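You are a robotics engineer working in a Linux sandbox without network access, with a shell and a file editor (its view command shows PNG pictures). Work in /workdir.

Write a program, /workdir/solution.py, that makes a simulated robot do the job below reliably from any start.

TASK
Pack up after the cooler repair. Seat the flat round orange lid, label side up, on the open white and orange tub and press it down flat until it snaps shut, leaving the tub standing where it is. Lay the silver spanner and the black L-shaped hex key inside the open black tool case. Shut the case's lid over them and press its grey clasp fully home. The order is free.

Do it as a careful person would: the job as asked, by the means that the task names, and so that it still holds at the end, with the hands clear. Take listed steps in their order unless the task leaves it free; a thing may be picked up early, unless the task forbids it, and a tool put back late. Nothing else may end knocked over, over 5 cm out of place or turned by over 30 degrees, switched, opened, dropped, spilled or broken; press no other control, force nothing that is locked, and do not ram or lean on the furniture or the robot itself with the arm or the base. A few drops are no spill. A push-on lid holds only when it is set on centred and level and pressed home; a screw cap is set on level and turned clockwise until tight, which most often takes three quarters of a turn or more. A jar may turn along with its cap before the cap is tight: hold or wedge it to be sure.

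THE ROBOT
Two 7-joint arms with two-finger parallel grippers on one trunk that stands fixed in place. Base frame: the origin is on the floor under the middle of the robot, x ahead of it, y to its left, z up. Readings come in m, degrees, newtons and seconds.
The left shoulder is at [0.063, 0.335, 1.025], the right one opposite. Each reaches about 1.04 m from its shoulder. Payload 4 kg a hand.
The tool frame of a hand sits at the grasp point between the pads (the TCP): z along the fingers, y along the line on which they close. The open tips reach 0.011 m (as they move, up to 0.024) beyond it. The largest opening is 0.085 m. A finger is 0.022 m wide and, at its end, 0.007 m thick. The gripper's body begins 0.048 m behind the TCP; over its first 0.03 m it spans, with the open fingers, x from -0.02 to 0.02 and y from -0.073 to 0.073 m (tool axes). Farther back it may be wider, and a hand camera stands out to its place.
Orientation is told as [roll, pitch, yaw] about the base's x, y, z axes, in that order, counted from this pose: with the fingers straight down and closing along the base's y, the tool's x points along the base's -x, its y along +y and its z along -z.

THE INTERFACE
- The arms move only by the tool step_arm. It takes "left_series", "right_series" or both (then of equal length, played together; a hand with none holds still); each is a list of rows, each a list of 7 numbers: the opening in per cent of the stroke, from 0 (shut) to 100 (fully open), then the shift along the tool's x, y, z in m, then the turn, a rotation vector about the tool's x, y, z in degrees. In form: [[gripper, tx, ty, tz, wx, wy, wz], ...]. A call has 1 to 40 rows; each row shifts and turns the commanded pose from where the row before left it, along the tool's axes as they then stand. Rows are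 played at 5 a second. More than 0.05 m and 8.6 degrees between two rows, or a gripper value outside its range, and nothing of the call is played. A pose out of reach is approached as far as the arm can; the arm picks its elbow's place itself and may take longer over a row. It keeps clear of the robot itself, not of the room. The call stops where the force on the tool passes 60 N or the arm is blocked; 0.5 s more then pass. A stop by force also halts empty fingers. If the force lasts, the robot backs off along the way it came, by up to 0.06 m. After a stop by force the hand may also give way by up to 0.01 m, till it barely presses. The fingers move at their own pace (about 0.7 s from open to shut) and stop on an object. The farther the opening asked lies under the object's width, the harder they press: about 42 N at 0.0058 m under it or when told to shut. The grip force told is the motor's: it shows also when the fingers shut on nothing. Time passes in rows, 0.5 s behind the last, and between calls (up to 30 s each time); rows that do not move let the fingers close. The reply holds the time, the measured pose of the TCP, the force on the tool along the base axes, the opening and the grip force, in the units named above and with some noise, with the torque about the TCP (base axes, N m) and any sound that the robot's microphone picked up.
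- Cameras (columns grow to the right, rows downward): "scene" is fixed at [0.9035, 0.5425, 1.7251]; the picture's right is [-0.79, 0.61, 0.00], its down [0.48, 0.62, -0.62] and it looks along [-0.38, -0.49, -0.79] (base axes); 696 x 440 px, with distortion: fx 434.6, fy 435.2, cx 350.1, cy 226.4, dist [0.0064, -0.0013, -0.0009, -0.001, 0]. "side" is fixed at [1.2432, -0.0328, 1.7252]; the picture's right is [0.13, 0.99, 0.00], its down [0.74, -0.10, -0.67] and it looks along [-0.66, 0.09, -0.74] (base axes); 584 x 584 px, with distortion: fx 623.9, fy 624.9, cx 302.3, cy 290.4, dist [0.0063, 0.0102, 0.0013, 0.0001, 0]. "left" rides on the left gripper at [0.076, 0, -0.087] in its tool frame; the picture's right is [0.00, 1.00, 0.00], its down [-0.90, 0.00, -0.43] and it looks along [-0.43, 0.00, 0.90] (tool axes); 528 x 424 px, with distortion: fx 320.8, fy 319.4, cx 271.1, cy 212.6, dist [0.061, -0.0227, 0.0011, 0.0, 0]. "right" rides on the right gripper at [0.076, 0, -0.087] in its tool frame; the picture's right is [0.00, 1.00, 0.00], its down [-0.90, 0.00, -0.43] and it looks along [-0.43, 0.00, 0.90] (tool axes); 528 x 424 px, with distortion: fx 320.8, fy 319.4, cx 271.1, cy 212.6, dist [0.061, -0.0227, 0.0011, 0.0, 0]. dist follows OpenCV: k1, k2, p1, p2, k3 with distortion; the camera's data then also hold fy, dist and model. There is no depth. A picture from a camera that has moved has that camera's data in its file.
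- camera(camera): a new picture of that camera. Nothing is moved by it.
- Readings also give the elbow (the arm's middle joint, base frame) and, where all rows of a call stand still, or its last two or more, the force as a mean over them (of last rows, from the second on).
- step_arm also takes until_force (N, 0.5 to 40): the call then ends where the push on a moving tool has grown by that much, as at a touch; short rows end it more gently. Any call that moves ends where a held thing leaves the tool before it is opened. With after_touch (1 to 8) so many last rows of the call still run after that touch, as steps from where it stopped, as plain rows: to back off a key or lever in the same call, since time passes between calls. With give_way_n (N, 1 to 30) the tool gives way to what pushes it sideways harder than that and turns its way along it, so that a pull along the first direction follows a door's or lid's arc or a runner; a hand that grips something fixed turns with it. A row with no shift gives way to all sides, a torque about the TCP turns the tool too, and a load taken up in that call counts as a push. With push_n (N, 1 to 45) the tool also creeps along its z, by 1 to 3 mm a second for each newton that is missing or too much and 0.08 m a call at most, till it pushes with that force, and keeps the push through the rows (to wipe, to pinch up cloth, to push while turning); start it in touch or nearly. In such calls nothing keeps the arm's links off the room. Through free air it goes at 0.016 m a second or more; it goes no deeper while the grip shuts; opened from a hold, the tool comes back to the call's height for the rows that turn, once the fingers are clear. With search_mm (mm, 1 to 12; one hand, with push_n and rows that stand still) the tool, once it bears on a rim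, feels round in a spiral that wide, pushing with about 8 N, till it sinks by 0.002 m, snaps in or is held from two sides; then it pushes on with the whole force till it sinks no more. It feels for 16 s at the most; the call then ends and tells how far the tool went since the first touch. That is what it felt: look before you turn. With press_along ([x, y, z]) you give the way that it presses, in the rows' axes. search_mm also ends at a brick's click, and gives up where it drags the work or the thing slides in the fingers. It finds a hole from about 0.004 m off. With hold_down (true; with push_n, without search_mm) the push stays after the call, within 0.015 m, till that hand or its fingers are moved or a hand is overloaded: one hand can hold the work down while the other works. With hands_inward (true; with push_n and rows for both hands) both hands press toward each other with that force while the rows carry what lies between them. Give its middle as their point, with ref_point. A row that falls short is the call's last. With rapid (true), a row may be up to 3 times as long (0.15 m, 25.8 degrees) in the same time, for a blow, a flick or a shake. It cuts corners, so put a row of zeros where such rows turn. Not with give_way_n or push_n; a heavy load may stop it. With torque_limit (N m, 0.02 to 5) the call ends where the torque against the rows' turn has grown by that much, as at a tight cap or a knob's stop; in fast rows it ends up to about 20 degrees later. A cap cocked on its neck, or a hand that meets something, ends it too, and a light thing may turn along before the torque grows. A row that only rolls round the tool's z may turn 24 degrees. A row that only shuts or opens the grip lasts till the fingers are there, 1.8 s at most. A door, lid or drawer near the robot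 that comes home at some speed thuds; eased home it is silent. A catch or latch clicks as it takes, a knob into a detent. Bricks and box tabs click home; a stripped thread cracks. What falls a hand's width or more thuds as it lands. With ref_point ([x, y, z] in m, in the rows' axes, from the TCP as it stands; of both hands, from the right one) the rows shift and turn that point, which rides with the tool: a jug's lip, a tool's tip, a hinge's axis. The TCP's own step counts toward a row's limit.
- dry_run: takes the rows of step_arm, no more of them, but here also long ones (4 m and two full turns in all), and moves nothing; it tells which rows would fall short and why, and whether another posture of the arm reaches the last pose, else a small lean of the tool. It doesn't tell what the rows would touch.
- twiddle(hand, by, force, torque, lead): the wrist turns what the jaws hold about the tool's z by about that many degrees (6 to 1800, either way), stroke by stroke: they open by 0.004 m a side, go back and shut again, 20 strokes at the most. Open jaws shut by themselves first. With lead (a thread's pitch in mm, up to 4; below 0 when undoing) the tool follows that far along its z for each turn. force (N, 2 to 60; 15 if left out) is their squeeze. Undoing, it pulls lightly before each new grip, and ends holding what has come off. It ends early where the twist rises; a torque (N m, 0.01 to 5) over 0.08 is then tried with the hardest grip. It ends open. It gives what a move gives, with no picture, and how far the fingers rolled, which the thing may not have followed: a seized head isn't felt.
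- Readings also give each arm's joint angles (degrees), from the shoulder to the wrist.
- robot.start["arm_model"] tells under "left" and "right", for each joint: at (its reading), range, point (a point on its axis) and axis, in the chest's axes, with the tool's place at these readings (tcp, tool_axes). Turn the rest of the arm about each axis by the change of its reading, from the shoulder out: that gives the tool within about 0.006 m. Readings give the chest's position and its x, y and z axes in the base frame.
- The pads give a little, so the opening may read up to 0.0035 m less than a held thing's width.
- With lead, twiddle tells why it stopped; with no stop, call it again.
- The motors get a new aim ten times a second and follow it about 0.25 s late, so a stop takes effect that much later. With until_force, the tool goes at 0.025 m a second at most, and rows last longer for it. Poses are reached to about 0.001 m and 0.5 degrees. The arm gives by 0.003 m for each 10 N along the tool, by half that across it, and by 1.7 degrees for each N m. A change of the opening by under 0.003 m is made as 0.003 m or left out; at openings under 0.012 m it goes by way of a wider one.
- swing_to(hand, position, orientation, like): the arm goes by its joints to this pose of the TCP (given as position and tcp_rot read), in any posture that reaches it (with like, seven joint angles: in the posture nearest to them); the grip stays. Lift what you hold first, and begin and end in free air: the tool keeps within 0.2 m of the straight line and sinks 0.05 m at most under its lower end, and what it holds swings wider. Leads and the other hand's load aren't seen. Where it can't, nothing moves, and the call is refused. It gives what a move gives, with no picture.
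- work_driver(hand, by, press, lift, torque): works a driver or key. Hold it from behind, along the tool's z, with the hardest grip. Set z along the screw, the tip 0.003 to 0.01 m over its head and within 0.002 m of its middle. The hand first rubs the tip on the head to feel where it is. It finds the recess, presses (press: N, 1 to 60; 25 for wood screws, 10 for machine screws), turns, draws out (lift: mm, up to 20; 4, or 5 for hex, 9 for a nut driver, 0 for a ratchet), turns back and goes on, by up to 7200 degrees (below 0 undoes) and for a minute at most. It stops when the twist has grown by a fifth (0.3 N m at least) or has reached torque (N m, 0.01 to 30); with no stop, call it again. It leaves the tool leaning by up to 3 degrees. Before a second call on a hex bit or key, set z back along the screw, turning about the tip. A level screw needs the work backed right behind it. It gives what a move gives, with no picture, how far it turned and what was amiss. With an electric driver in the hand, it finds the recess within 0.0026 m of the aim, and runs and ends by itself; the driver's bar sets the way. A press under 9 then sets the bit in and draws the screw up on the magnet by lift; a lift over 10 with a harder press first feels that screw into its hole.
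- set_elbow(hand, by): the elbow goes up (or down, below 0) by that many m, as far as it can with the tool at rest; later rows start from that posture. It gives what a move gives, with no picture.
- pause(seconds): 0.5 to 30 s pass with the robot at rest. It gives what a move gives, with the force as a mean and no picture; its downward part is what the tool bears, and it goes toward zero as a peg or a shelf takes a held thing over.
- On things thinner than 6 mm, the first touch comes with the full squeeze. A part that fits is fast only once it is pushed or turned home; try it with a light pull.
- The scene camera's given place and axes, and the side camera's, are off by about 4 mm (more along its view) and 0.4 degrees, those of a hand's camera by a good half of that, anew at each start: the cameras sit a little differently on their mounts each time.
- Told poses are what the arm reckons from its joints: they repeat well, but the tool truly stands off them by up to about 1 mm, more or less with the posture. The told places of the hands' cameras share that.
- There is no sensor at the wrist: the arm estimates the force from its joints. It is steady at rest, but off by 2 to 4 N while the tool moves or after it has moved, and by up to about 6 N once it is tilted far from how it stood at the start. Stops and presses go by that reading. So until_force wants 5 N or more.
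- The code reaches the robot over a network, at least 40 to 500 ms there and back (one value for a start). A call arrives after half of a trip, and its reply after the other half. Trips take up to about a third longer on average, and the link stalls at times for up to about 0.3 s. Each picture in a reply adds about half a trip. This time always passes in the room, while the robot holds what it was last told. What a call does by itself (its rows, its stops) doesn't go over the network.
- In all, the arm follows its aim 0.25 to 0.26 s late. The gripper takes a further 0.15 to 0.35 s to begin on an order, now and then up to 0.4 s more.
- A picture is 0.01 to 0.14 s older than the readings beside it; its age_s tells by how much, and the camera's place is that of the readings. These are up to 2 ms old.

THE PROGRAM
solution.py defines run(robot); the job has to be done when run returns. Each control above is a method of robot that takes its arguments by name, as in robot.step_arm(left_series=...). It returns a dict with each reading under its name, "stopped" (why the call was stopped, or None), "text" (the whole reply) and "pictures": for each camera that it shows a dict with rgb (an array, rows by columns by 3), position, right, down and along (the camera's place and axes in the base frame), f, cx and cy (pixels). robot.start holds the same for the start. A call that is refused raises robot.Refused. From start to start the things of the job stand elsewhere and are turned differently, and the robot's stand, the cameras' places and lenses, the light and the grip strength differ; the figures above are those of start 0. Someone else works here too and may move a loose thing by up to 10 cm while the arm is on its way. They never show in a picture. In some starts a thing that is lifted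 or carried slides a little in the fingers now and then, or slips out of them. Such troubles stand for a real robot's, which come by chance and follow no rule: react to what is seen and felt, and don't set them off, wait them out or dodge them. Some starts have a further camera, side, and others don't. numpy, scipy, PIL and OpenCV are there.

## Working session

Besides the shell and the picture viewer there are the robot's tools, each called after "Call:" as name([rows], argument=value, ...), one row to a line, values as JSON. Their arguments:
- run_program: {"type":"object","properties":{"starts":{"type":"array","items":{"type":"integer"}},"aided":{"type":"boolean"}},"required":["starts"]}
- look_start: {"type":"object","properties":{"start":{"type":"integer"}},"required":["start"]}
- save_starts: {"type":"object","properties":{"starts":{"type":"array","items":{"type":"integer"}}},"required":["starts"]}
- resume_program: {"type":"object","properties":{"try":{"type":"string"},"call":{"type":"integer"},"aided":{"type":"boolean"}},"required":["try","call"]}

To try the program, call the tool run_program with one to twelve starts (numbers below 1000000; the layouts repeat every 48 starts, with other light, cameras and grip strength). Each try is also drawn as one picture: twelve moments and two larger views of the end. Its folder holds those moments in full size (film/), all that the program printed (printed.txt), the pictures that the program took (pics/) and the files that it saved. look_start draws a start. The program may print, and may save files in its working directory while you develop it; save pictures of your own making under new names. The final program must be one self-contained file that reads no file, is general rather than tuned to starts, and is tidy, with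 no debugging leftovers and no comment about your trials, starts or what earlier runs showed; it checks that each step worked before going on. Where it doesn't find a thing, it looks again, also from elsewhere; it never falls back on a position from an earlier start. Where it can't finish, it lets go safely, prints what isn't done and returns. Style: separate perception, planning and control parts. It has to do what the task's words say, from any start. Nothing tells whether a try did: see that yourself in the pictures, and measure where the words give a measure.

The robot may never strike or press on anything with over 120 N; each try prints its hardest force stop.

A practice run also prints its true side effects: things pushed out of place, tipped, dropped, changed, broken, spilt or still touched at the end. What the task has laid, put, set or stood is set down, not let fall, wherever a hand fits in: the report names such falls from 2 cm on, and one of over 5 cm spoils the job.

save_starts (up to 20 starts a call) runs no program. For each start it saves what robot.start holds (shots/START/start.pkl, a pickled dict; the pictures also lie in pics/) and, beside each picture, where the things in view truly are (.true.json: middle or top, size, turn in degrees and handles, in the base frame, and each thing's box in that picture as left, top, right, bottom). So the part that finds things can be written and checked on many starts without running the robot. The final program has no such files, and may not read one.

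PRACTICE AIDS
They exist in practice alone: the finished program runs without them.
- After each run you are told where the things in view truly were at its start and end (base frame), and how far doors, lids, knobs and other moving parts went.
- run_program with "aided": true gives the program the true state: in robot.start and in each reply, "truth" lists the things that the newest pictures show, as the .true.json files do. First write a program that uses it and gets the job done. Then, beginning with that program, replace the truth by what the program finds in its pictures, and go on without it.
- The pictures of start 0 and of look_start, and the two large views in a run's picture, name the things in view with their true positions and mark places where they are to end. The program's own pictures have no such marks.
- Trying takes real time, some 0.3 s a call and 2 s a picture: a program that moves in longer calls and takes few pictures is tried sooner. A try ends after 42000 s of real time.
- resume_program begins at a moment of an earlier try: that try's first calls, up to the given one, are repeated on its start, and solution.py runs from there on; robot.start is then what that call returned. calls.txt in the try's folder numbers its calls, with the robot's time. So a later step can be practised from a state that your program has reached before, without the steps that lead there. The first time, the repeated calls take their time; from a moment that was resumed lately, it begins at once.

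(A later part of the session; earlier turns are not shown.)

```bash
cd /workdir && sed -n 1,500p src/p3_planning.py
```

```text
# ================================================================ planning

STROKE = 0.085      # the gripper's largest opening


def tip_reach(opening):
    """How far the finger tips stand beyond the TCP; they swing forward as they shut."""
    return np.sqrt(0.0575 ** 2 - (0.037 - (STROKE - opening) / 2) ** 2) - 0.033


FINGER_BALLS = 10   # so many of a hand's balls, the first ones, are its fingers


def hand_balls(opening):
    """Balls (x, y, z, radius in the tool's axes) that fill the hand up to the wrist."""
    tip, half = tip_reach(opening), opening / 2
    finger = [(x, half + 0.004, tip - back, 0.007) for x in (-0.005, 0.005) for back in (0.007, 0.019)]
    finger += [(0, half + 0.008, tip - 0.033, 0.013)]
    linkage = [(0, half + 0.015, tip - 0.05, 0.018), (0, 0.039 + 0.38 * half, -0.052, 0.02),
               (0, 0.046 + 0.15 * half, -0.075, 0.019), (0.056, 0.027, -0.15, 0.024)]
    middle = [(0, 0, -0.07, 0.028), (-0.04, 0, -0.1, 0.024), (0.081, 0, -0.097, 0.026),
              (0.056, 0, -0.15, 0.024), (0, 0, -0.31, 0.06)]
    middle += [(0, 0, z, 0.043) for z in (-0.11, -0.145, -0.18, -0.215, -0.255)]
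    mirror = np.array([1, -1, 1, 1])
    return np.vstack([finger, finger * mirror, linkage, linkage * mirror, middle])


def carried(balls, poses):
    """The balls in the base frame, for each of these poses of the tool."""
    places, axes = np.array([pose.p for pose in poses]), np.array([pose.R for pose in poses])
    centres = places[:, None] + np.einsum("nij,bj->nbi", axes, balls[:, :3])
    return np.concatenate([centres, np.broadcast_to(balls[:, 3:], (*centres.shape[:2], 1))], -1)


class Arm:
    """One arm's kinematics, from the model that the robot gives. Joint angles are in radians."""
    WRIST = 0.31    # from the wrist's middle to the TCP

    def __init__(self, start, hand):
        model, chest = start["arm_model"][hand], np.array(start["chest axes"]).T
        origin = np.array(start["chest position"])
        self.zero = np.radians(model["at"])
        self.low, self.high = np.radians(model["range"]).T
        self.points = np.array(model["point"]) @ chest.T + origin
        self.axes = np.array([unit(axis) for axis in model["axis"]]) @ chest.T
        self.tool = Pose(chest @ model["tcp"] + origin,
                         Rotation.from_matrix(chest @ np.array(model["tool_axes"]).T).as_matrix())
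        self.cross = np.array([np.cross(np.eye(3), axis) for axis in self.axes])
        self.shoulder = self.points[1]

    def forward(self, q):
        """The tool's pose, and a point on each joint's axis and that axis."""
        d = (q - self.zero)[:, None, None]
        turns = np.eye(3) + np.sin(d) * self.cross + (1 - np.cos(d)) * self.cross @ self.cross
        R, t = np.eye(3), np.zeros(3)
        points, axes = np.empty((7, 3)), np.empty((7, 3))
        for i in range(7):
            points[i], axes[i] = R @ self.points[i] + t, R @ self.axes[i]
            R = R @ turns[i]
            t = points[i] - R @ self.points[i]
        return Pose(R @ self.tool.p + t, R @ self.tool.R), points, axes

    def link_balls(self, q):
        """Balls that fill the forearm and the outer part of the upper arm."""
        _, points, _ = self.forward(q)
        centres = np.vstack([np.linspace(points[5], points[3], 7)[1:], np.linspace(points[3], points[1], 8)[1:5]])
        return np.column_stack([centres, np.full(len(centres), 0.055)])

    def balls(self, q, hand):
        """The hand's balls and the links', in this posture."""
        return np.vstack([carried(hand, [self.forward(q)[0]])[0], self.link_balls(q)])

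    def stretch(self, poses):
        """How far the wrist is from the shoulder, for each pose."""
        return np.linalg.norm([pose.p - self.WRIST * pose.R[:, 2] - self.shoulder for pose in poses], axis=1)

    def give(self, point):
        """How far the arm gives for each newton at this point: the farther out, the softer it is."""
        return 0.0019 * level_gap(point, self.shoulder) ** 2

    def firmest_push(self, point):
        """The force that the arm can keep up there; where it gives by more, it counts as blocked."""
        return 0.039 / self.give(point)

    def solve(self, goal, q, rounds=25):
        """The posture near q that reaches the pose, whatever the joints' ranges; or None."""
        for _ in range(rounds):
            pose, points, axes = self.forward(q)
            error = np.r_[goal.p - pose.p, 0.3 * Rotation.from_matrix(goal.R @ pose.R.T).as_rotvec()]
            if error @ error < 1e-7:
                return q
            J = np.vstack([np.cross(axes, pose.p - points).T, 0.3 * axes.T])
            change = J.T @ np.linalg.solve(J @ J.T + 1e-4 * np.eye(6), error)
            q = q + change * min(1, 0.5 / np.abs(change).max())
        return None

    def within(self, q, spare=0.07):
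        return q is not None and (q > self.low + spare).all() and (q < self.high - spare).all()

    def follow(self, q, poses):
        """The postures that the arm runs through along these poses, or None if it cannot."""
        postures = []
        for pose in poses:
            before, q = q, self.solve(pose, q, 12)
            if not self.within(q) or np.abs(q - before).max() > 0.7:
                return None
            postures.append(q)
        return postures

    def strain(self, q):
        """How awkward a posture is: near the joints' ends, twisted, or with a straight wrist."""
        nearness = np.minimum(q - self.low, self.high - q)
        return (2 * np.sum(np.maximum(0.4 - nearness, 0) ** 2) + 0.1 * q[2] ** 2 + 0.015 * (q[4] ** 2 + q[6] ** 2)
                + max(0.3 - abs(q[5]), 0))

    def postures(self, pose):
        """Different postures that reach the pose with the elbow up, the easiest first."""
        wrist = pose.p - self.WRIST * pose.R[:, 2] - self.shoulder
        found = []
        for twist, (roll, bend) in itertools.product((0, -0.7, 0.7), ((0, 1), (1.6, 1.2), (-1.6, 1.2), (0, -0.7))):
            q = np.array([-np.arctan2(wrist[1], wrist[0]) + twist, 0.4, twist, 1.5, roll, bend, 0.0])
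            spin = self.forward(q)[0].R.T @ pose.R[:, 0]
            q[6] = np.arctan2(spin[1], spin[0])
            q = self.solve(pose, q)
            if q is not None:
                q = (q + np.pi) % (2 * np.pi) - np.pi
                if self.within(q) and all(np.abs(q - other).max() > 0.25 for other in found):
                    found.append(q)
        return sorted(found, key=self.strain)


class Option:
    """One way to do a step: a hand, the poses it goes through, and what that costs.

    touches names the things that the fingers may touch, ignores those left out of the check.
    load holds balls for what the hand carries. begun tells that the hand is in the first pose
    already. Further details become attributes.
    """

    def __init__(self, cost, hand, poses, opening=0.0, touches=(), ignores=(), load=None, begun=False, **details):
        self.cost, self.hand, self.poses, self.opening = cost, hand, poses, opening
        self.touches, self.ignores, self.load, self.begun = touches, ignores, load, begun
        self.postures = self.route = None   # filled in by the planner; no route means a straight way
        vars(self).update(details)

    def resembles(self, other):
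        mine, its = self.poses[0], other.poses[0]
        return (self.hand == other.hand and np.linalg.norm(mine.p - its.p) < 0.04
                and np.linalg.norm(turn_between(mine.R, its.R)) < 12)


def loaded_hand(opening, load):
    """A hand's balls with its load's put first, and how many of them are meant to touch things."""
    balls = hand_balls(opening)
    return (balls, FINGER_BALLS) if load is None else (np.vstack([load, balls]), FINGER_BALLS + len(load))


class Planner:
    """Picks among options those that the arm reaches clear of everything, and finds the way there."""
    ENOUGH_ROOM = 0.025
    TRAVEL_ROOMS = (0.06, 0.02)     # the room that is wished for on the way, and the least
    TIGHT_ROOMS = (0.012, 0.004, -0.004, -0.02)     # the blocks and balls are larger than what they stand for
    LONGEST, SHORTEST = 0.726, 0.25     # from shoulder to wrist

    def __init__(self, arms, scene, postures, failed=()):
        self.arms, self.postures, self.failed, self.reserved = arms, dict(postures), failed, {}
        self.blocks, self.travel_rooms = scene.blocks(), self.TRAVEL_ROOMS
        self.blocks["pole"] = Block((-0.05, 0, 1.3), (0, 0, 0.6), radius=0.03, margin=0.015)
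        self.blocks["platform"] = Block((0.05, 0, 0.7), (0.125, 0.46, 0.04), margin=0.015)
        for hand, arm in arms.items():
            self.blocks[hand + " shoulder"] = Block(arm.shoulder - 0.14 * UP, (0, 0, 0.16), radius=0.05)

    def supposing(self, hand, q):
        """A planner for the time when this arm stands in that posture."""
        later = copy.copy(self)
        later.postures = {**self.postures, hand: q}
        return later

    def with_blocks(self, changes):
        """A planner for the time when these things stand elsewhere, or are gone (None)."""
        later = copy.copy(self)
        later.blocks = {name: block for name, block in {**self.blocks, **changes}.items() if block}
        return later

    def squeezing(self):
        """A planner for a move that has to be made, even if the way is tight."""
        later = copy.copy(self)
        later.travel_rooms = self.TIGHT_ROOMS
        return later

    def brushing(self):
        """A planner for work in a tight spot, which keeps no spare room between the hand and the case."""
        parts = {name: copy.copy(block) for name, block in self.blocks.items() if name.startswith(("case", "clasp"))}
        for block in parts.values():
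            block.margin -= 0.008
        return self.with_blocks(parts)

    def reserving(self, plan):
        """A planner for the other arm, which keeps out of all the room that this plan needs."""
        later, arm = copy.copy(self), self.arms[plan.hand]
        balls = loaded_hand(plan.opening, plan.load)[0]
        postures = [self.postures[plan.hand], *plan.postures[::3], plan.postures[-1]]
        later.reserved = {plan.hand: np.vstack([arm.balls(q, balls) for q in postures])}
        return later

    def other_arm(self, hand):
        other = other_hand(hand)
        if other in self.reserved:
            return self.reserved[other]
        return self.arms[other].balls(self.postures[other], hand_balls(STROKE / 2))

    def gaps(self, balls, other_arm, touching=0, touches=(), ignores=()):
        """Things by poses: the clearance of these balls (poses by balls by 4), whose first ones may touch some."""
        flat = balls.reshape(-1, 4)
        to_arm = cdist(flat[:, :3], other_arm[:, :3]) - flat[:, 3:] - other_arm[:, 3]
        gaps = [to_arm.reshape(len(balls), -1).min(1) - 0.015]
        for name, block in self.blocks.items():
            if name not in ignores:
                mine = balls[:, touching:] if name in touches else balls
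                gaps.append((block.distance(mine[..., :3]) - mine[..., 3]).min(1) - block.margin)
        return np.array(gaps)

    def room(self, balls, other_arm):
        return self.gaps(balls, other_arm).min()

    def hand_gaps(self, option, poses, other_arm):
        balls, touching = loaded_hand(option.opening, option.load)
        return self.gaps(carried(balls, poses), other_arm, touching, option.touches, option.ignores)

    def crowding(self, room):
        """What it costs to have so little room."""
        return np.where(room > 0, 1.5 * np.maximum(1 - room / self.ENOUGH_ROOM, 0) ** 2, np.inf)

    def within_reach(self, option):
        stretch = self.arms[option.hand].stretch(option.poses)
        return self.SHORTEST < stretch.min() and stretch.max() < self.LONGEST

    def ranked(self, options, others):
        """The options that are in reach and clear of everything, the cheapest first."""
        queue = sorted((option.cost, i, False, option) for i, option in enumerate(options))
        while queue:
            _, i, checked, option = heapq.heappop(queue)
            if checked:
                yield option
            elif self.within_reach(option):
                gaps = self.hand_gaps(option, traced(option.poses), others[option.hand])
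                if option.begun:    # what is too near already only must not come nearer
                    gaps += np.maximum(0.004 - gaps[:, :1], 0)
                if gaps.min() > 0:
                    stretch = self.arms[option.hand].stretch(option.poses).max()
                    option.cost += self.crowding(gaps.min()) + 15 * max(stretch - 0.7, 0)
                    option.cost += 0.6 * sum(map(option.resembles, self.failed))
                    heapq.heappush(queue, (option.cost, i, True, option))

    def plans(self, options, tries=40):
        """The options that can be done, the best first, each with its postures and route."""
        others = {hand: self.other_arm(hand) for hand in HANDS}
        ready = []
        for option in itertools.chain(itertools.islice(self.ranked(options, others), tries), [None]):
            ready.sort(key=lambda plan: plan.cost)
            while ready and (option is None or ready[0].cost < option.cost + 0.2 or len(ready) > 7):
                plan = ready.pop(0)
                if plan.route is None or self.find_route(plan, others[plan.hand]):
                    yield plan
            if option and self.find_postures(option, others[option.hand]):
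                ready.append(option)

    def best(self, options):
        return next(self.plans(options), None)

    def travelling_hand(self, option):
        """Empty hands travel open, so that their camera sees."""
        return loaded_hand(STROKE if option.load is None else option.opening, option.load)[0]

    def clear_on_the_way(self, hand, postures, balls, other_arm, wanted):
        """Whether a way keeps its distance; near its ends, no more than the ends have is asked."""
        rooms = np.array([self.room(self.arms[hand].balls(q, balls)[None], other_arm) for q in postures])
        count = np.arange(len(rooms))
        asked = np.minimum(rooms[0] + 0.003 * count, rooms[-1] + 0.003 * count[::-1]) - 0.004
        return rooms[-1] > 0 and (rooms > np.minimum(asked, wanted)).all()

    def first_postures(self, option, other_arm):
        """Postures in the option's first pose, each with whether it takes a swing to get there."""
        arm, now = self.arms[option.hand], self.postures[option.hand]
        if option.begun:
            return [(now, False)]
        firsts = [(q, True) for q in arm.postures(option.poses[0])[:4]]
        straight = arm.follow(now, between(arm.forward(now)[0], option.poses[0], 0.03, 8))
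        if straight and self.clear_on_the_way(option.hand, [now] + straight, self.travelling_hand(option),
                                              other_arm, self.TRAVEL_ROOMS[0]):
            firsts.insert(0, (straight[-1], False))
        return firsts

    def find_postures(self, option, other_arm):
        arm, now = self.arms[option.hand], self.postures[option.hand]
        way, found = traced(option.poses), []
        for first, swung in self.first_postures(option, other_arm):
            postures = arm.follow(first, way)
            if postures and self.room(np.array([arm.link_balls(q) for q in postures]), other_arm) > 0.01:
                travel = swung * (0.25 + 0.04 * np.abs(first - now).max()) * (1 if option.load is None else 4)
                found.append((max(map(arm.strain, postures)) + travel, postures, [] if swung else None))
        if found:
            strain, option.postures, option.route = min(found, key=itemgetter(0))
            option.cost += strain
        return bool(found)

    def find_route(self, option, other_arm):
        return any(self.find_roomy_route(option, other_arm, wanted) for wanted in self.travel_rooms)

    def find_roomy_route(self, option, other_arm, wanted):
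        """Postures to swing through to the option's first one: directly, or by way of higher ones."""
        hand, arm = option.hand, self.arms[option.hand]
        start, goal = self.postures[hand], option.postures[0]
        balls = self.travelling_hand(option)

        def raised(q):
            pose = arm.forward(q)[0]
            shifts = [0.1 * UP, -0.1 * pose.R[:, 2], 0.2 * UP - 0.06 * pose.R[:, 2], (1.27 - pose.p[2]) * UP]
            ways = [arm.follow(q, between(pose, shifted(pose, shift), 0.05, 90)) for shift in shifts]
            return [way[-1] for way in ways if way]

        def drawn_in(q):
            return np.array([q[0], -0.2, 0.0, 1.3, q[4], np.clip(q[5], -1.3, 1.3), q[6]])

        nodes = [start, goal] + raised(start) + raised(goal) + [drawn_in(start), drawn_in(goal)]
        queue, done = [(0.0, [0])], set()
        while queue:
            length, path = heapq.heappop(queue)
            if path[-1] in done:
                continue
            if len(path) > 1:
                a, b = nodes[path[-2]], nodes[path[-1]]
                steps = np.linspace(a, b, int(np.abs(b - a).max() / 0.07) + 2)
                if not self.clear_on_the_way(hand, steps, balls, other_arm, wanted):
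                    continue
            done.add(path[-1])
            if path[-1] == 1:
                option.route = [q for i, j in zip(path, path[1:]) for q in self.short_swings(arm, nodes[i], nodes[j])]
                return True
            for j in set(range(len(nodes))) - done:
                heapq.heappush(queue, (length + 0.3 + np.linalg.norm(nodes[j] - nodes[path[-1]]), path + [j]))
        return False

    def short_swings(self, arm, a, b):
        """The swing from a to b, cut into pieces in each of which the tool keeps near a straight line."""
        places = np.array([arm.forward(q)[0].p for q in np.linspace(a, b, 7)])
        astray = np.linalg.norm(places - np.linspace(places[0], places[-1], 7), axis=1).max()
        if astray < 0.1 and places[:, 2].min() > min(places[0, 2], places[-1, 2]) - 0.025:
            return [b]
        return self.short_swings(arm, a, (a + b) / 2) + self.short_swings(arm, (a + b) / 2, b)


# ---------------------------------------------------------------- ways to look and to press

CAMERA_AIM = 15     # what lies this far from the fingers' direction shows above their tips
FINGER_HALF_WIDTH, FINGER_END = 0.011, 0.007
WIDE_SWIVELS = (0, -30, 30, -60, 60)    # of a leaning hand, off the direction from its shoulder


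def survey_pose(y, x=0.44):
    """High over the bench's front, with the camera looking down and ahead."""
    return Pose(np.array([x, y, 1.35]), tool_axes(leaning(43, 0), heading(0)))


def parking_options(hand):
    """Out of the other arm's way, with a view of this side of the bench."""
    ys = (0.36, 0.46, 0.58) if hand == "left" else (-0.38, -0.48, -0.6)
    return [Option(i, hand, [survey_pose(y)], STROKE) for i, y in enumerate(ys)]


def viewing_options(planner, target, hands=HANDS, avoid=()):
    """Poses from which a hand's camera has a free sight of the target, away from the eyes in avoid."""
    for hand in hands:
        outward = yaw_of(target - planner.arms[hand].shoulder)
        other_arm = planner.other_arm(hand)
        for far, tilt, swivel in itertools.product((0.4, 0.5, 0.62, 0.74), (5, 18, 32, 44, 54), (0, -35, 35, -70, 70)):
            sight = leaning(tilt, outward + swivel)
            eye = target - far * sight
            line = np.linspace(target - 0.12 * sight, eye, 10)
            if planner.room(np.column_stack([line, np.linspace(0.05, 0.02, 10)])[None], other_arm) < -0.01:
                continue
            across = np.cross(UP, heading(outward + swivel))
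            R = tool_axes(turn(across, -CAMERA_AIM) @ sight, heading(outward + swivel) + UP)
            seen_before = sum(np.linalg.norm(eye - old) < 0.15 for old in avoid)
            yield Option(tilt / 50 + abs(swivel) / 300 + far + seen_before, hand,
                         [Pose(eye - R @ CAMERA_PLACE, R)], STROKE)


def tip_on(point, R, opening=0.0):
    """The pose in which the lowest part of the finger tips is on the point."""
    half = np.array([FINGER_HALF_WIDTH, opening / 2 + FINGER_END])
    lowest = -half * np.clip(R[2, :2] / 0.15, -1, 1)
    tips = point - R[:, :2] @ lowest
    tips[2] = point[2] + np.abs(R[2, :2]) @ half
    return Pose(tips - tip_reach(opening) * R[:, 2], R)


def backed_off(pose, far):
    return shifted(pose, -far * pose.R[:, 2])


def fingertip_axes(planner, hand, point, leans, swivels):
    """(cost, axes) for shut fingers that come down on a point: upright and unturned costs least."""
    outward = yaw_of(point - planner.arms[hand].shoulder)
    for lean in leans:
        for swivel, spin in itertools.product(swivels if lean else (0,), (0, -60, 60, -110, 110)):
            R = tool_axes(leaning(lean, outward + swivel), heading(outward + swivel)) @ yawed(spin)
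            yield lean / 50 + abs(swivel) / 400 + abs(spin) / 300, R


def stroke_options(planner, points, touches, leans=(0, 12, 22, 31, 38), swivels=(0, -30, 30)):
    """Shut finger tips come down on the first point and go on through the others."""
    for hand in HANDS:
        for cost, R in fingertip_axes(planner, hand, points[0], leans, swivels):
            poses = [tip_on(point, R) for point in points]
            yield Option(cost, hand, [backed_off(poses[0], 0.12), *poses, shifted(poses[-1], 0.03 * UP),
                                      backed_off(poses[-1], 0.1)], touches=touches)


# ---------------------------------------------------------------- ways to stow a tool

CARRY_HEIGHT = 0.048    # just over the case's wall: a tool that slips does not fall far
OVER_LID = 0.265


def tool_opening(kind):
    return kind.grip_width + 0.019


def tool_grip_pose(tool, off_middle, lean, roll, side):
    """The fingers across the tool's shaft; they lean along it, and are rolled about it."""
    point, rolled = tool.at(off_middle, 0, tool.level), turn(tool.axes[:, 0], roll)
    pose = tip_on(point, tool_axes(leaning(lean, tool.yaw), side * tool.axes[:, 0]), tool.kind.grip_width)
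    lower_tip = (tool_opening(tool.kind) / 2 + FINGER_END) * sin(abs(roll))
    return Pose(point + rolled @ (pose.p - point) + lower_tip * UP, rolled @ pose.R)


def lifted_tool(tool, grip):
    return shifted(grip, (CARRY_HEIGHT - tool.level) * UP)


def tool_grip_options(tool, scene):
    """A flat tool is held by the whole ends of upright fingers, or by their corners: not in between.

    At the case, it is held off its middle if that keeps the fingers clear of the walls and of what lies inside.
    Where a wall raises it, the hand may also be rolled.
    """
    case, opening = scene.case, tool_opening(tool.kind)
    at_case = case.tray().distance(tool.origin) < 0.03
    in_the_way = case.walls() + [other.block() for other in scene.stowed.values()]
    (start, _), (end, _), _ = tool.kind.bars[0]
    places = [x for x in (0, -0.014, 0.014, -0.028, 0.028, -0.042, 0.042)
              if start + 0.01 < x < end - 0.007 and case.level_at(tool.at(x, 0, 0)) == tool.level] if at_case else [0]
    rolls = (0, -12, 12, -20, 20) if scene.may_lean(tool) else [0]
    for off_middle, lean, roll, side in itertools.product(places, (0, -22, 22, -28, 28, -35, 35), rolls, (1, -1)):
        grip = tool_grip_pose(tool, off_middle, lean, roll, side)
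        fingers = carried(hand_balls(opening)[:FINGER_BALLS], [grip])[0]
        room = min((block.distance(fingers[:, :3]) - fingers[:, 3]).min() for block in in_the_way)
        for hand in HANDS if room > 0.002 else ():
            yield Option(abs(lean) / 40 + abs(roll) / 8 + 15 * abs(off_middle) + 80 * max(0.008 - room, 0), hand,
                         [backed_off(grip, 0.11), grip, lifted_tool(tool, grip)], opening,
                         ("bench", "case") if at_case else ("bench",), off_middle=off_middle, slant=(lean, roll, side))


def tool_load(tool, grip):
    """Balls for the held tool, in the hand's axes."""
    centres = (tool.outline() + UP * (tool.level + 0.003) - grip.p) @ grip.R
    return np.column_stack([centres, np.full(len(centres), 0.011)])


def ways_round_lid(case, a, b):
    """Corner points of level ways between two points, round an end of the case's lid."""
    hinge, height = Case.HINGE[0], a[2] - BENCH
    faces = [np.sign((point - case.origin) @ case.axes[:, 0] - hinge) for point in (a, b)]
    for side, gap in itertools.product((1, -1), (0.06, 0.09, 0.125)):
        yield [a, *(case.at(hinge + 0.6 * gap * face, side * (Case.HALF[1] + gap), height) for face in faces), b]


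def carrying_ways(case, a, b):
    """Corner points of ways between two poses: straight, or else round the case's lid, or over it."""
    def rises(R):
        """Straight up, or back along the fingers."""
        return [(OVER_LID - CARRY_HEIGHT) * way / way[2] for way in (UP, R[:, 2])]

    yield [a.p, b.p]
    if case.lid().distance(np.linspace(a.p, b.p, 12)).min() < 0.15:
        yield from ways_round_lid(case, a.p, b.p)
        starts = [a.p] + [case.at(Case.HINGE[0] - 0.12, y, a.p[2] - BENCH) for y in (-0.06, 0.06)]
        for start, up, down in itertools.product(starts, rises(a.R), rises(b.R)):
            yield [a.p, start, start + up, b.p + down, b.p]


def fall_risk(bench, corners):
    """What a slip on this way would cost: a thing that falls far may bounce off the bench."""
    points = np.linspace(corners[:-1], corners[1:], 8)
    heights = points[..., 2] - BENCH
    near_edge = np.clip(1 - bench.depth(points) / (0.04 + 0.5 * heights), 0, 1.5)
    return (0.5 + 5 * heights + 30 * near_edge ** 2).mean(0) @ np.linalg.norm(np.diff(corners, axis=0), axis=1)
```

```bash
cd /workdir && sed -n 500,990p src/p3_planning.py
```

```text
def turning_along(corners, R, angle):
    """Poses at these points that turn evenly about the vertical, from R on by the angle."""
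    lengths = np.cumsum(np.linalg.norm(np.diff(corners, axis=0, prepend=corners[:1]), axis=1) + 1e-6)
    return [Pose(p, yawed(angle * length / lengths[-1]) @ R) for p, length in zip(corners, lengths)]


def tool_place_options(planner, scene, hand, tool, grip, places, level, costs_of):
    """Ways to carry the lifted tool to one of the places, whose level is given, and to lay it flat there."""
    arm, other_arm = planner.arms[hand], planner.other_arm(hand)
    now = arm.forward(planner.postures[hand])[0]
    lifted = shifted(now, (lifted_tool(tool, grip).p[2] - now.p[2]) * UP)
    drawn_in = shifted(lifted, 0.07 * heading(yaw_of(arm.shoulder - now.p)))
    holding = dict(opening=tool_opening(tool.kind), touches=("bench", "case", "case handle", "clasp"),
                   load=tool_load(tool, grip), begun=True)
    for spin in range(0, 360, 15):
        R = yawed(spin) @ grip.R
        angle = wrapped(yaw_of(R[:, 1]) - yaw_of(now.R[:, 1]))
        poses = [Pose(p, R) for p in places + yawed(spin) @ (grip.p - tool.origin) + (level - tool.level) * UP]
        stretch = arm.stretch(poses)
        outlines = places[:, None] + (tool.outline() - tool.origin) @ yawed(spin).T
        costs = costs_of(outlines, tool.yaw + spin) + 15 * np.maximum(stretch - 0.68, 0) + abs(angle) / 400
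        likely = [i for i in np.argsort(costs) if np.isfinite(costs[i]) and stretch[i] < planner.LONGEST - 0.01][:60]
        if not likely:
            continue
        rooms = planner.hand_gaps(Option(0, hand, [], **holding), [poses[i] for i in likely], other_arm).min(0)
        for _, i in sorted(zip(costs[likely] + planner.crowding(rooms), likely))[:min(2, sum(rooms > 0))]:
            over = shifted(poses[i], (CARRY_HEIGHT - level) * UP)
            for start in (lifted, drawn_in):
                for corners in carrying_ways(scene.case, start, over):
                    way = [now, *turning_along(np.array(corners), yawed(-angle) @ R, angle)]
                    risk = fall_risk(scene.bench, np.array([now.p, *corners]))
                    yield Option(costs[i] + risk, hand, [*way, poses[i], over, backed_off(over, 0.08)],
                                 risk=risk, laid=tool.put(places[i], spin), **holding)


def room_between(outlines, tools):
    """How far each outline is from the nearest of these tools."""
    taken = np.vstack([tool.outline() for tool in tools] + [np.zeros(3)])
    return np.linalg.norm(outlines[:, :, None] - taken, axis=-1).min((1, 2))


def room_on_bench(outlines, scene, kind):
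    """How far each outline of this kind of tool is from the bench's edge and from all that is on the bench."""
    rooms = [block.distance(outlines).min(1) for block in scene.standing() + scene.clutter]
    others = [other for other in scene.tools.values() if other.kind is not kind]
    return np.min([*rooms, room_between(outlines, others), scene.bench.depth(outlines).min(1)], axis=0)


def stowing_options(planner, scene, hand, tool, grip):
    """Places on the case's floor, clear of its walls and of the tool that lies there."""
    case, stowed = scene.case, scene.stowed.values()
    spots = np.array(list(itertools.product(np.linspace(-0.06, 0.06, 9), np.linspace(-0.09, 0.09, 13), [0])))
    places = case.at(spots)

    def costs_of(outlines, _):
        to_walls, to_tools = case.room_inside(outlines), room_between(outlines, stowed)
        costs = (30 * np.maximum(0.04 - to_walls, 0) + 20 * np.maximum(0.055 - to_tools, 0) + 2 * (to_tools < 0.032)
                 + 6 * np.maximum(0.02 - spots[:, 0], 0) + 4 * np.maximum(0.16 - scene.bench.depth(places), 0)
                 + (0 if stowed else 4 * np.maximum(0.045 - np.abs(spots[:, 1]), 0)))
        return np.where(to_walls < 0.018, np.inf, costs)

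    return tool_place_options(planner, scene, hand, tool, grip, places, Case.FLOOR, costs_of)


def relay_options(planner, scene, hand, tool, grip):
    """Free places on the bench from which the hand nearer to the case can take the tool."""
    shoulder = min((arm.shoulder for arm in planner.arms.values()), key=lambda p: level_gap(p, scene.case.origin))
    places = work_area(0.0, 0.03).reshape(-1, 3)
    places = places[np.linalg.norm((places - shoulder)[:, :2], axis=1) < 0.66]
    away = (places - shoulder)[:, :2]

    def costs_of(outlines, yaw):
        room = room_on_bench(outlines, scene, tool.kind)
        costs = (20 * np.maximum(0.06 - room, 0) + 5 * np.maximum(np.linalg.norm(away, axis=1) - 0.52, 0)
                 + np.abs(wrapped(yaw - yaw_of(away.T), 180)) / 90)
        return np.where(room < 0.03, np.inf, costs)

    return tool_place_options(planner, scene, hand, tool, grip, places, 0.0, costs_of)


def plan_tool_transfer(planner, scene, tool, placing):
    """A grip on the tool with which it can also be laid down in one of placing's ways, with that way's risk."""
    def places(option, planner):
        return placing(planner, scene, option.hand, tool, option.poses[1])

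    def reaches_places(option):
        return planner.within_reach(option) and next(places(option, planner), None) is not None

    found = []
    for grip in itertools.islice(planner.plans(filter(reaches_places, tool_grip_options(tool, scene))), 16):
        if found and (grip.cost + 0.9 > min(found)[0] or len(found) > 3 and min(found)[0] < 4):
            break
        later = planner.supposing(grip.hand, grip.postures[-1])
        place = later.best(places(grip, later))
        if place:
            grip.risk = place.risk
            found.append((grip.cost + place.cost, len(found), grip))
    return min(found)[2] if found else None


RAKE_OPENING = 0.04


def raking_options(planner, scene, tool):
    """The open finger tips come down behind the tool and draw it sideways toward the arm."""
    for hand, far, lean in itertools.product(HANDS, (0.09, 0.06, 0.035), (20, 30, 40, 48)):
        outward = tool.axes[:, 1] * np.sign(tool.axes[:, 1] @ (tool.origin - planner.arms[hand].shoulder))
        if room_on_bench(tool.outline()[None] - far * outward, scene, tool.kind) > 0.025:
            R = tool_axes(leaning(lean, yaw_of(outward)), outward)
            behind = tool.kind.grip_width / 2 + 0.012
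            down, drawn = (tip_on(tool.origin + x * outward + 0.001 * UP, R, RAKE_OPENING) for x in (behind, -far))
            above = shifted(down, 0.02 * UP)
            off = shifted(drawn, 0.012 * outward + 0.015 * UP)
            yield Option(lean / 50 + 15 * (0.09 - far), hand,
                         [backed_off(above, 0.1), above, down, drawn, off, backed_off(off, 0.1)],
                         RAKE_OPENING, ("bench",))


def sweeping_options(planner, scene, tool):
    """A finger tip passes just over the case's wall, and pushes the tool's upper end sideways."""
    case, outline = scene.case, tool.outline()
    if not scene.may_lean(tool):
        return
    borne = max(outline[case.is_over_wall(outline, 0.002)], key=lambda point: level_gap(point, tool.origin))
    borne = on_bench(*(0.9 * borne + 0.1 * tool.origin)[:2], Case.WALL + 0.0025)
    inward = tool.axes[:, 1] * np.sign(tool.axes[:, 1] @ (case.origin - borne))
    for extra, way in ((0, inward), (1, -inward)):
        stroke = [borne - 0.03 * way, borne + 0.05 * way]
        for option in stroke_options(planner, stroke, ("case",), swivels=WIDE_SWIVELS):
            option.cost += extra
            yield option


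def freeing_options(planner, scene, tool):
    """A finger tip bears on the tool near one end, and draws it to where it has room and is in reach."""
    def room(outlines):
        return room_on_bench(outlines, scene, tool.kind)

    shifts = np.vstack([far * heading(np.arange(0, 360, 20)) for far in np.arange(0.03, 0.18, 0.02)])
    start, *rooms = (room(tool.outline() + part * shifts[:, None]) for part in (0, 0.33, 0.66, 1))
    reach = np.min([np.linalg.norm((tool.origin + shifts - arm.shoulder)[:, :2], axis=1)
                    for arm in planner.arms.values()], axis=0)
    costs = 40 * np.maximum(0.045 - rooms[-1], 0) + 4 * np.linalg.norm(shifts, axis=1) + 10 * np.maximum(reach - 0.6, 0)
    costs[(rooms[-1] < 0.012) | (np.min(rooms, axis=0) < np.minimum(start, 0.015) - 0.002)] = np.inf
    for point, i in itertools.product(tool.near_ends(), np.argsort(costs)[:min(5, np.isfinite(costs).sum())]):
        for option in stroke_options(planner, [point, point + shifts[i]], ("bench",), swivels=WIDE_SWIVELS):
            option.cost += costs[i] + 30 * max(0.04 - room(point[None, None])[0], 0)
            yield option


# ---------------------------------------------------------------- ways to turn the open case

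RISKY = 0.9     # the risk of a way that leads high over the lid, or close along the bench's edge
WALL_WIDTH, WALL_OPENING = 0.005, 0.028


def wall_grip_pose(case, along, lean, side):
    """The fingers astride the end wall that has no handle, with their tips higher than a tool in the case."""
    point = case.at(along, Case.HALF[1] - WALL_WIDTH / 2, 0.013)
    return tip_on(point, tool_axes(leaning(lean, case.yaw), side * case.axes[:, 0]), WALL_WIDTH)


def case_turning_options(case, goal):
    for along, lean, side in itertools.product((0.02, 0.05), (0, -20, 20), (1, -1)):
        poses = [wall_grip_pose(place, along, lean, side) for place in case.way_to(goal)]
        poses = [backed_off(poses[0], 0.12), *poses, backed_off(poses[-1], 0.12)]
        balls = carried(hand_balls(STROKE), poses[:2])
        room = (case.lid(Case.STAYS_OPEN[0]).distance(balls[..., :3]) - balls[..., 3]).min()
        for hand in HANDS if room > 0.015 else ():
            yield Option(abs(lean) / 40 + 5 * along + 20 * max(0.04 - room, 0), hand, poses, WALL_OPENING,
                         ("bench",), tuple(case.blocks()), astride=(along, lean, side))


def rough_stowing_risk(planner, bench, case, tool):
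    """A quick guess at the risk of the best low way from the tool into the case."""
    ends = [point + CARRY_HEIGHT * UP for point in (tool.origin, case.at(0.02, 0, 0))]
    risks = [2 * RISKY]
    for corners in map(np.array, [ends, *ways_round_lid(case, *ends)]):
        points = np.linspace(corners[:-1], corners[1:], 12)
        reach = min(max(level_gap(corner, arm.shoulder) for corner in corners[1:]) for arm in planner.arms.values())
        if case.lid().distance(points).min() > 0.07:
            risks.append(fall_risk(bench, corners) + 5 * max(reach - 0.66, 0))
    return min(risks)


def stowing_risk(planner, scene, case):
    """The risk of taking all the tools to the case, if it stood there."""
    planner, scene = planner.with_blocks(case.blocks()), copy.copy(scene)
    scene.move_case(case)
    plans = [plan_tool_transfer(planner, scene, tool, stowing_options) for tool in scene.tools.values()]
    return sum(plan.risk if plan else RISKY for plan in plans)


def likely_turn(planner, scene, spin):
    """For the case turned by so much, the place that promises most: (promise, effort, case), or None."""
    guesses = []
    for inward, aside in itertools.product((0, 0.05, 0.1), (0, 0.05, -0.05, 0.1, -0.1)):
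        there = scene.case.slid(scene.bench.axes @ (inward, aside, 0), spin)
        room = scene.room_to_slide(there).min()
        if room > 0.008:
            hidden = max(cos(there.yaw), 0)     # how far the lid stands between the robot and the inside
            effort = there.moved_from(scene.case) + 10 * max(0.025 - room, 0) + 0.4 * hidden
            risk = sum(rough_stowing_risk(planner, scene.bench, there, tool) for tool in scene.tools.values())
            guesses.append((effort + risk, effort, there))
    return min(guesses, key=itemgetter(0), default=None)


def plan_case_turn(planner, scene):
    """A place for the open case to which the tools have a lower and safer way; None if there is none."""
    guesses = filter(None, (likely_turn(planner, scene, spin) for spin in range(-75, 76, 25)))
    found = [(stowing_risk(planner, scene, scene.case) - 0.2, None)]
    for promise, effort, there in sorted(guesses, key=itemgetter(0)):
        if promise + 0.1 < min(cost for cost, _ in found) and planner.best(case_turning_options(scene.case, there)):
            found.append((effort + stowing_risk(planner, scene, there), there))
    return min(found, key=itemgetter(0))[1]


# ---------------------------------------------------------------- ways to shut the case

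STRADDLE_OPENING = 0.046


def straddle_poses(case, side, z, radius, flip):
    """The open fingers take the lid's side edge between them, lower it and draw out from under it."""
    outward = side * case.axes[:, 1]
    nearly_shut = np.degrees((0.003 + 0.014 / np.hypot(z[0], z[1])) / radius)
    openings = np.linspace(np.mean(Case.STAYS_OPEN), nearly_shut, 11)
    poses = []
    for opening, play, depth in zip(openings, [0.017, 0.008] + [0] * 9, [0.028] + [0.02] * 10):
        along, _, over = case.lid_axes(opening).T
        edge = case.at(Case.HINGE) + radius * along + Case.HALF[1] * outward - 0.002 * over
        y = unit(np.cross(z, along))
        y *= np.sign(y @ over)
        tips = edge + np.outer([-play, STRADDLE_OPENING - play], y) + depth * z
        tips -= max(((tips - edge) @ outward).max() + 0.01, 0) * outward    # both have to reach in past the edge
        tcp = tips.mean(0) - tip_reach(STRADDLE_OPENING) * z
        poses.append(Pose(tcp, np.column_stack([np.cross(flip * y, z), flip * y, z])))
    sliding_off = shifted(poses[-1], 0.026 * outward)
    return [backed_off(poses[0], 0.09), *poses, sliding_off, backed_off(sliding_off, 0.08)], openings


def lowering_options(case):
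    body = hand_balls(STRADDLE_OPENING)[FINGER_BALLS:]
    for side, lean, swivel, radius, flip in itertools.product(
            (1, -1), (42, 52, 62), (0, -18, 18, -35, 35), (0.17, 0.13, 0.1), (1, -1)):
        z = leaning(lean, case.yaw - side * 90 + swivel)
        poses, openings = straddle_poses(case, side, z, radius, flip)
        balls = carried(body, poses[1:-2])
        room = min((case.lid(opening).distance(b[:, :3]) - b[:, 3]).min() for opening, b in zip(openings, balls))
        if room > 0.004:
            for hand in HANDS:
                yield Option(abs(lean - 55) / 40 + (swivel / 40) ** 2 + 8 * (0.17 - radius), hand, poses,
                             STRADDLE_OPENING, ("case", "case handle"), Case.LIDS)


PINCH_OPENING = 0.043


def clasp_pose(case, R, out, up):
    """The pose in which the finger tips' edge toward the case is this far out and up from the clasp's pivot."""
    ahead = case.axes[:, 0]
    side = np.sign(R[:, 0] @ ahead) * FINGER_HALF_WIDTH * R[:, 0]
    return Pose(case.at(Case.CLASP) + out * ahead + up * UP + side - tip_reach(0.02) * R[:, 2], R)


def clasp_axes(case, lean, side):
    return tool_axes(leaning(lean, case.yaw), side * case.axes[:, 0])


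def clasp_lift(case, lean, side):
    """The fingers come down beside the open flap, pinch it, and raise it along its arc."""
    R, slope = clasp_axes(case, lean, side), np.tan(np.radians(max(lean, 0)))
    out = max(0.0195 + 0.007 * slope, 0.007 + 0.03 * slope)
    up = 2 * FINGER_HALF_WIDTH * sin(max(-lean, 0)) - 0.008     # the tips' lower edge just clears the bench
    arc = [clasp_pose(case, R, out - 0.025 * (1 - cos(t)), up + 0.025 * sin(t)) for t in range(0, 51, 10)]
    return [shifted(arc[0], 0.035 * UP), *arc]


def clasp_push(case, lean, side):
    """Where the shut fingers stand before the raised flap, too low to ride over it."""
    return clasp_pose(case, clasp_axes(case, lean, side), 0.04, 0.013)


def clasp_options(case):
    for hand, lean, side in itertools.product(HANDS, (0, -12, -24, 10, 18, 24, 29), (1, -1)):
        lift, push = clasp_lift(case, lean, side), clasp_push(case, lean, side)
        hover = backed_off(lift[1], 0.1)
        poses = [hover, *lift, shifted(push, 0.006 * case.axes[:, 0]), shifted(push, -0.024 * case.axes[:, 0])]
        slant = abs(lean - side * 21)   # of the camera's sight of the flap
        cost = (max(lean, 0) / 22) ** 2 + abs(lean) / 60 + 0.4 * (lean < 0) + (slant / 60) ** 2
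        yield Option(cost, hand, poses, PINCH_OPENING, ("bench", "clasp"), ("case", *Case.LIDS), lean=lean, side=side)


def holding_poses(case, back, R):
    touch = tip_on(case.at(-back, 0, Case.TOP), R)
    return [backed_off(touch, 0.1), shifted(touch, 0.015 * UP), touch]


def holding_options(planner, hand, case):
    """The other hand's finger tips hold the shut lid down, in line with the clasp."""
    for back in (0.01, 0.04, 0.06):
        point = case.at(-back, 0, Case.TOP)
        for cost, R in fingertip_axes(planner, hand, point, (0, 20, 33, 45, 54), WIDE_SWIVELS):
            yield Option(0.6 * cost + 5 * back, hand, holding_poses(case, back, R),
                         touches=("case", *Case.LIDS), back=back)


def plan_clasping(planner, case):
    """A way for one hand at the clasp that leaves the other room to hold the case."""
    found = []
    for pinch in itertools.islice(planner.plans(clasp_options(case)), 5):
        if found and pinch.cost + 0.8 > min(found)[0]:
            break
        hold = plan_holding(planner, pinch, case)
        if hold:
            found.append((pinch.cost + hold.cost, len(found), pinch))
    return min(found)[2] if found else None


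def plan_holding(planner, pinch, case):
    later = planner.supposing(pinch.hand, pinch.postures[0]).reserving(pinch)
    return later.best(holding_options(planner, other_hand(pinch.hand), case))


DRAG_OPENING = 0.06


def case_drag_options(planner, case, shift):
    """Both finger tips, wide apart, bear on the shut case and slide it without turning it."""
    top = case.at(0, 0, Case.TOP)
    for hand, lean, swivel in itertools.product(HANDS, (0, 20, 32, 42, 50), (0, -30, 30)):
        outward = yaw_of(top - planner.arms[hand].shoulder) + swivel
        down = tip_on(top, tool_axes(leaning(lean, outward), heading(outward)), DRAG_OPENING)
        there = shifted(down, shift)
        yield Option(lean / 50 + abs(swivel) / 200, hand,
                     [backed_off(down, 0.11), shifted(down, 0.015 * UP), down, there, shifted(there, 0.03 * UP),
                      backed_off(there, 0.11)], DRAG_OPENING, ("case", *Case.LIDS))


def plan_case_shift(planner, scene):
    """The least shift of the case that brings its clasp within easy reach; None if there is none.

    A stiff clasp is brought nearer, where both arms push harder.
    """
    case, found = scene.case, []
    inward = yaw_of(on_bench(0.2, 0) - case.origin)
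    for far, swivel in [(0, 0), *itertools.product((0.04, 0.08, 0.12, 0.16), (0, -40, 40))]:
        shift = far * heading(inward + swivel)
        if found and min(found)[0] < 2.6 + 6 * far:
            break
        there = case.slid(shift)
        depths = [scene.bench.depth(place.points()).min() + 0.015 for place in case.way_to(there)]
        rooms = np.minimum(scene.room_to_slide(there), depths)
        if rooms.min() > min(0.015, rooms[0] - 0.002):
            pinch = plan_clasping(planner.with_blocks(there.blocks()), there)
            if pinch:
                firmness = min(planner.arms[pinch.hand].firmest_push(there.at(Case.CLASP)),
                               planner.arms[other_hand(pinch.hand)].firmest_push(there.origin))
                weakness = 0.4 * max(55 - firmness, 0) * scene.clasp_is_stiff
                found.append((pinch.cost + weakness + 6 * far + (far > 0), tuple(shift)))
    return np.array(min(found)[1]) if found else None


# ---------------------------------------------------------------- ways to put the lid on the tub

OVER_EDGE = 0.028   # the lid's middle stays this far inside the bench's edge
LID_BITE, LID_OPENING = 0.012, 0.038
LID_PROBES = 0.03 * heading(np.arange(45, 360, 90))     # where its height is felt, from its middle


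def lid_grip_pose(bench, lid, yaw, roll):
    """Level fingers, one over the other, on the rim that juts over the bench's edge."""
    z = heading(bench.yaw + yaw)
    tips = lid - (LID_RADIUS - LID_BITE) * heading(bench.yaw + np.clip(yaw, -27, 27))
    tips[2] = BENCH + 0.0058
    return Pose(tips - tip_reach(LID_HEIGHT) * z, np.column_stack([np.cross(roll * UP, z), roll * UP, z]))


def rolling_over(pose):
    """The hand turns half round its fingers, with its camera going over the top."""
    return [Pose(pose.p, pose.R @ yawed(angle * np.sign(pose.R[2, 1]))) for angle in (90, 180)]


def lid_grip_options(bench, lid, upturned):
    inward = bench.axes[:, 0]
    for hand, yaw, roll in itertools.product(HANDS, (0, *range(15, 76, 10), *range(-15, -76, -10)), (1, -1)):
        grip = lid_grip_pose(bench, lid, yaw, roll)
        lifted = [shifted(grip, up * UP + far * inward) for up, far in ((0.024, 0), (0.06, 0.02), (0.095, 0.05))]
        if upturned:
            lifted += rolling_over(lifted[-1])
        yield Option((max(abs(yaw) - 35, 0) / 25) ** 2, hand, [backed_off(grip, 0.05), grip, *lifted],
                     LID_OPENING, ("bench",), ("lid",))


def label_in_hand(lid, upturned, grip):
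    """The middle of the lid's label in the axes of the hand that grips it."""
    return np.array([*(lid - grip.p)[:2], LID_HEIGHT / 2 * (-1 if upturned else 1)]) @ grip.R


def lid_load(in_hand):
    """Balls for the lid, whose label's middle is at in_hand in the tool's axes."""
    angles = np.arange(0, 360, 30)
    centres = in_hand * (1, 0, 1) + 0.051 * np.column_stack([cos(angles), 0 * angles, sin(angles)])
    return np.column_stack([centres, np.full(len(centres), 0.009)])


def lid_place_poses(tub, in_hand, R):
    """The lid is laid on the rim as near the middle as the lower finger lets it, then pushed on."""
    z, tip = R[:, 2], tip_reach(LID_HEIGHT)
    aside = np.clip(abs(in_hand[0]) - FINGER_HALF_WIDTH, 0, TUB_RADIUS)
    short = np.sqrt((TUB_RADIUS + 0.005) ** 2 - aside ** 2) - (in_hand[2] - tip)
    laid = Pose(tub - short * z - R @ (in_hand * (1, 0, 1)) + (LID_HEIGHT / 2 + 0.0007) * UP, R)
    pushed = Pose(tub - (LID_RADIUS - 0.002 + tip_reach(0)) * z + 0.003 * UP, R)
    before = shifted(pushed, -(short + 0.018) * z - 0.006 * UP)     # the tipped lid's near edge rises as it goes
    above = shifted(laid, 0.025 * UP)
    return [shifted(above, 0.045 * UP - 0.125 * z), above, laid, backed_off(laid, 0.035), before, pushed,
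            shifted(before, 0.04 * UP - 0.05 * z)]


def lid_place_options(hand, tub, in_hand, R):
    for spin in range(-180, 180, 12):
        yield Option(abs(spin) / 200, hand, lid_place_poses(tub, in_hand, yawed(spin) @ R), LID_OPENING,
                     ("tub",), load=lid_load(in_hand))


def lid_return_options(bench, hand, in_hand, R):
    """Ways to lay the held lid back on the bench's edge; failing that, to let it go just over the bench."""
    for spin, roll, y in itertools.product(range(-180, 180, 15), (0, 180), np.arange(-0.4, 0.5, 0.07)):
        axes = yawed(spin) @ R @ yawed(roll)
        to_middle = axes @ (in_hand * (1, 0, 1))
        over_edge = unit(to_middle - tip_reach(LID_HEIGHT) * axes[:, 2]) @ bench.axes[:, 0] > cos(30)
        cost, depth, height = (0, OVER_EDGE, 0.0058) if over_edge else (3, 0.12, 0.052)
        middle = on_bench(0, y, height) + (depth - bench.depth(on_bench(0, y))) * bench.axes[:, 0]
        down = Pose(middle - to_middle, axes)
        if bench.holds(middle + 0.07 * bench.axes[:, 1]):
            yield Option(cost + roll / 120 + abs(spin) / 200, hand,
                         [shifted(down, 0.09 * UP + 0.05 * bench.axes[:, 0]), shifted(down, 0.024 * UP), down,
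                          backed_off(down, 0.05)], LID_OPENING, ("bench",), load=lid_load(in_hand))


def lid_press_options(planner, lid):
    points = [lid, *(lid + 1.4 * LID_PROBES), lid]
    return stroke_options(planner, points, ("lid", "tub"), (0, 12, 22, 31, 38, 45, 52, 60))


def plan_watching(planner, placing, tub, avoid=()):
    """A place for the other hand's camera that sees the tub and the lid that is brought to it."""
    watcher = other_hand(placing.hand)
    options = viewing_options(planner.supposing(placing.hand, placing.postures[0]), tub, [watcher], avoid)
    return planner.reserving(placing).best(options)


def plan_lid_grip(planner, scene, lid):
    """A grip on the lid, as it juts over the edge at this place, from which it can be taken to the tub."""
    found = []
    for grip in itertools.islice(planner.plans(lid_grip_options(scene.bench, lid, scene.lid_upturned)), 6):
        if found and grip.cost + 0.5 > min(found)[0]:
            break
        later = planner.supposing(grip.hand, grip.postures[-1]).with_blocks({"lid": None})
        in_hand = label_in_hand(lid, scene.lid_upturned, grip.poses[1])
        place = later.best(lid_place_options(grip.hand, scene.tub, in_hand, grip.poses[-1].R))
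        if place:
            found.append((grip.cost + place.cost, len(found), grip))
    if not found:
        return None
    total, _, grip = min(found)
    grip.cost = total
    return grip


def plan_lid_slide(planner, scene):
    """The place on the bench's edge to which the lid can be slid, and from which it can be taken."""
    bench, lid = scene.bench, scene.lid
    in_the_way = scene.standing(but=("lid",)) + scene.clutter
    nearest = lid - (bench.depth(lid) - OVER_EDGE) * bench.axes[:, 0]
    found = []
    for aside in (0, 0.04, -0.04, 0.08, -0.08, 0.13, -0.13, 0.18, -0.18):
        goal = nearest + aside * bench.axes[:, 1]
        if found and min(found)[0] < 1.6 + 4 * abs(aside):
            break
        rooms = np.min([block.distance(np.linspace(lid, goal, 12)) for block in in_the_way], axis=0)
        if bench.holds(goal + 0.07 * bench.axes[:, 1]) and rooms.min() > min(LID_RADIUS + 0.004, rooms[0] - 0.002):
            grip = plan_lid_grip(planner, scene, goal)
            if grip:
                found.append((grip.cost + 4 * abs(aside), tuple(goal)))
    return np.array(min(found)[1]) if found else None
```

```bash
cd /workdir && ls runs | tail -12; ls runs/080*300* ; cat runs/080_start300/printed.txt; sed -n 1,400p runs/080_start300/calls.txt | cut -c1-150 | awk 'NR>=55 && NR<=150'
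```

```text
078_start245
079_start245
080_start245
080_start285
080_start291
080_start299
080_start300
080_start307
080_start328
080_start333
081_start299
082_start299
calls.txt
film
film.png
pics
printed.txt
solution.py
setback: the hex key is not in the fingers
setback: no way to look at the case
setback: the left arm was stopped: stopped in row 7 (left hand): the held thing left the tool; the commanded pose is now the measured one
setback: the left arm was stopped: stopped in row 11 (left hand): the held thing left the tool; the commanded pose is now the measured one
setback: the hex key is not where it was
setback: the hex key is not where it was
setback: lid and tub are not seen side by side
setback: no way to reach the hex key
setback: the left hand fell short
setback: the left arm was stopped: stopped in row 6 (left hand): the held thing left the tool; the commanded pose is now the measured one
setback: the left hand fell short
setback: the left arm was stopped: stopped in row 6 (left hand): the held thing left the tool; the commanded pose is now the measured one
setback: the left hand fell short
setback: the hex key is not where it was
setback: the hex key is not where it was
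setback: the hex key is not where it was
not done: the hex key is not in the case; the case is not turned back; the case is not shut and clasped
55 134.8 s step_arm
56 136.4 s step_arm
57 138.7 s step_arm
58 140.3 s step_arm
59 142.4 s step_arm
60 144.8 s step_arm
61 147.8 s swing_to
62 151.0 s swing_to
63 156.8 s swing_to
64 157.1 s camera
65 157.6 s camera
66 160.3 s camera
67 160.7 s camera
68 185.2 s swing_to
69 187.1 s swing_to
70 187.4 s camera
71 189.7 s step_arm
72 191.6 s step_arm
73 194.6 s step_arm
74 196.6 s step_arm
75 200.5 s step_arm
76 202.1 s step_arm
77 204.2 s step_arm
78 206.4 s step_arm
79 209.0 s swing_to
80 212.9 s swing_to
81 213.2 s camera
82 213.6 s camera
83 216.6 s camera
84 217.0 s camera
85 232.7 s swing_to
86 235.2 s swing_to
87 235.5 s camera
88 238.1 s step_arm
89 240.1 s step_arm
90 243.0 s step_arm
91 244.8 s step_arm
92 250.3 s step_arm
93 251.9 s step_arm
94 254.1 s step_arm
95 256.2 s step_arm
96 259.0 s swing_to
97 261.9 s swing_to
98 262.1 s camera
99 262.7 s camera
100 265.6 s camera
101 266.1 s camera
102 270.3 s dry_run
103 270.6 s dry_run
104 274.1 s step_arm
105 274.3 s camera
106 276.9 s step_arm
107 278.7 s step_arm
108 280.9 s step_arm
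109 282.0 s step_arm
110 284.2 s step_arm
111 286.0 s step_arm
112 287.7 s step_arm
113 288.1 s dry_run
114 288.3 s dry_run
115 290.2 s step_arm
116 293.8 s step_arm
117 294.8 s step_arm
118 295.0 s camera
119 295.4 s camera
120 297.4 s camera
121 297.8 s camera
122 301.2 s dry_run
123 301.4 s dry_run
124 305.2 s step_arm
125 305.4 s camera
126 307.6 s step_arm
127 309.6 s step_arm
128 311.8 s step_arm
129 312.9 s step_arm
130 315.1 s step_arm
131 317.2 s step_arm
132 317.6 s camera
133 318.0 s camera
134 319.2 s dry_run
135 324.1 s step_arm
136 324.4 s camera
137 324.8 s camera
138 325.3 s camera
139 325.6 s camera
140 326.4 s dry_run
141 329.5 s step_arm
142 329.7 s camera
143 330.1 s camera
144 331.4 s step_arm
145 333.6 s step_arm
146 335.7 s step_arm
147 338.0 s step_arm
148 340.4 s step_arm
149 345.4 s swing_to
150 350.3 s swing_to
```

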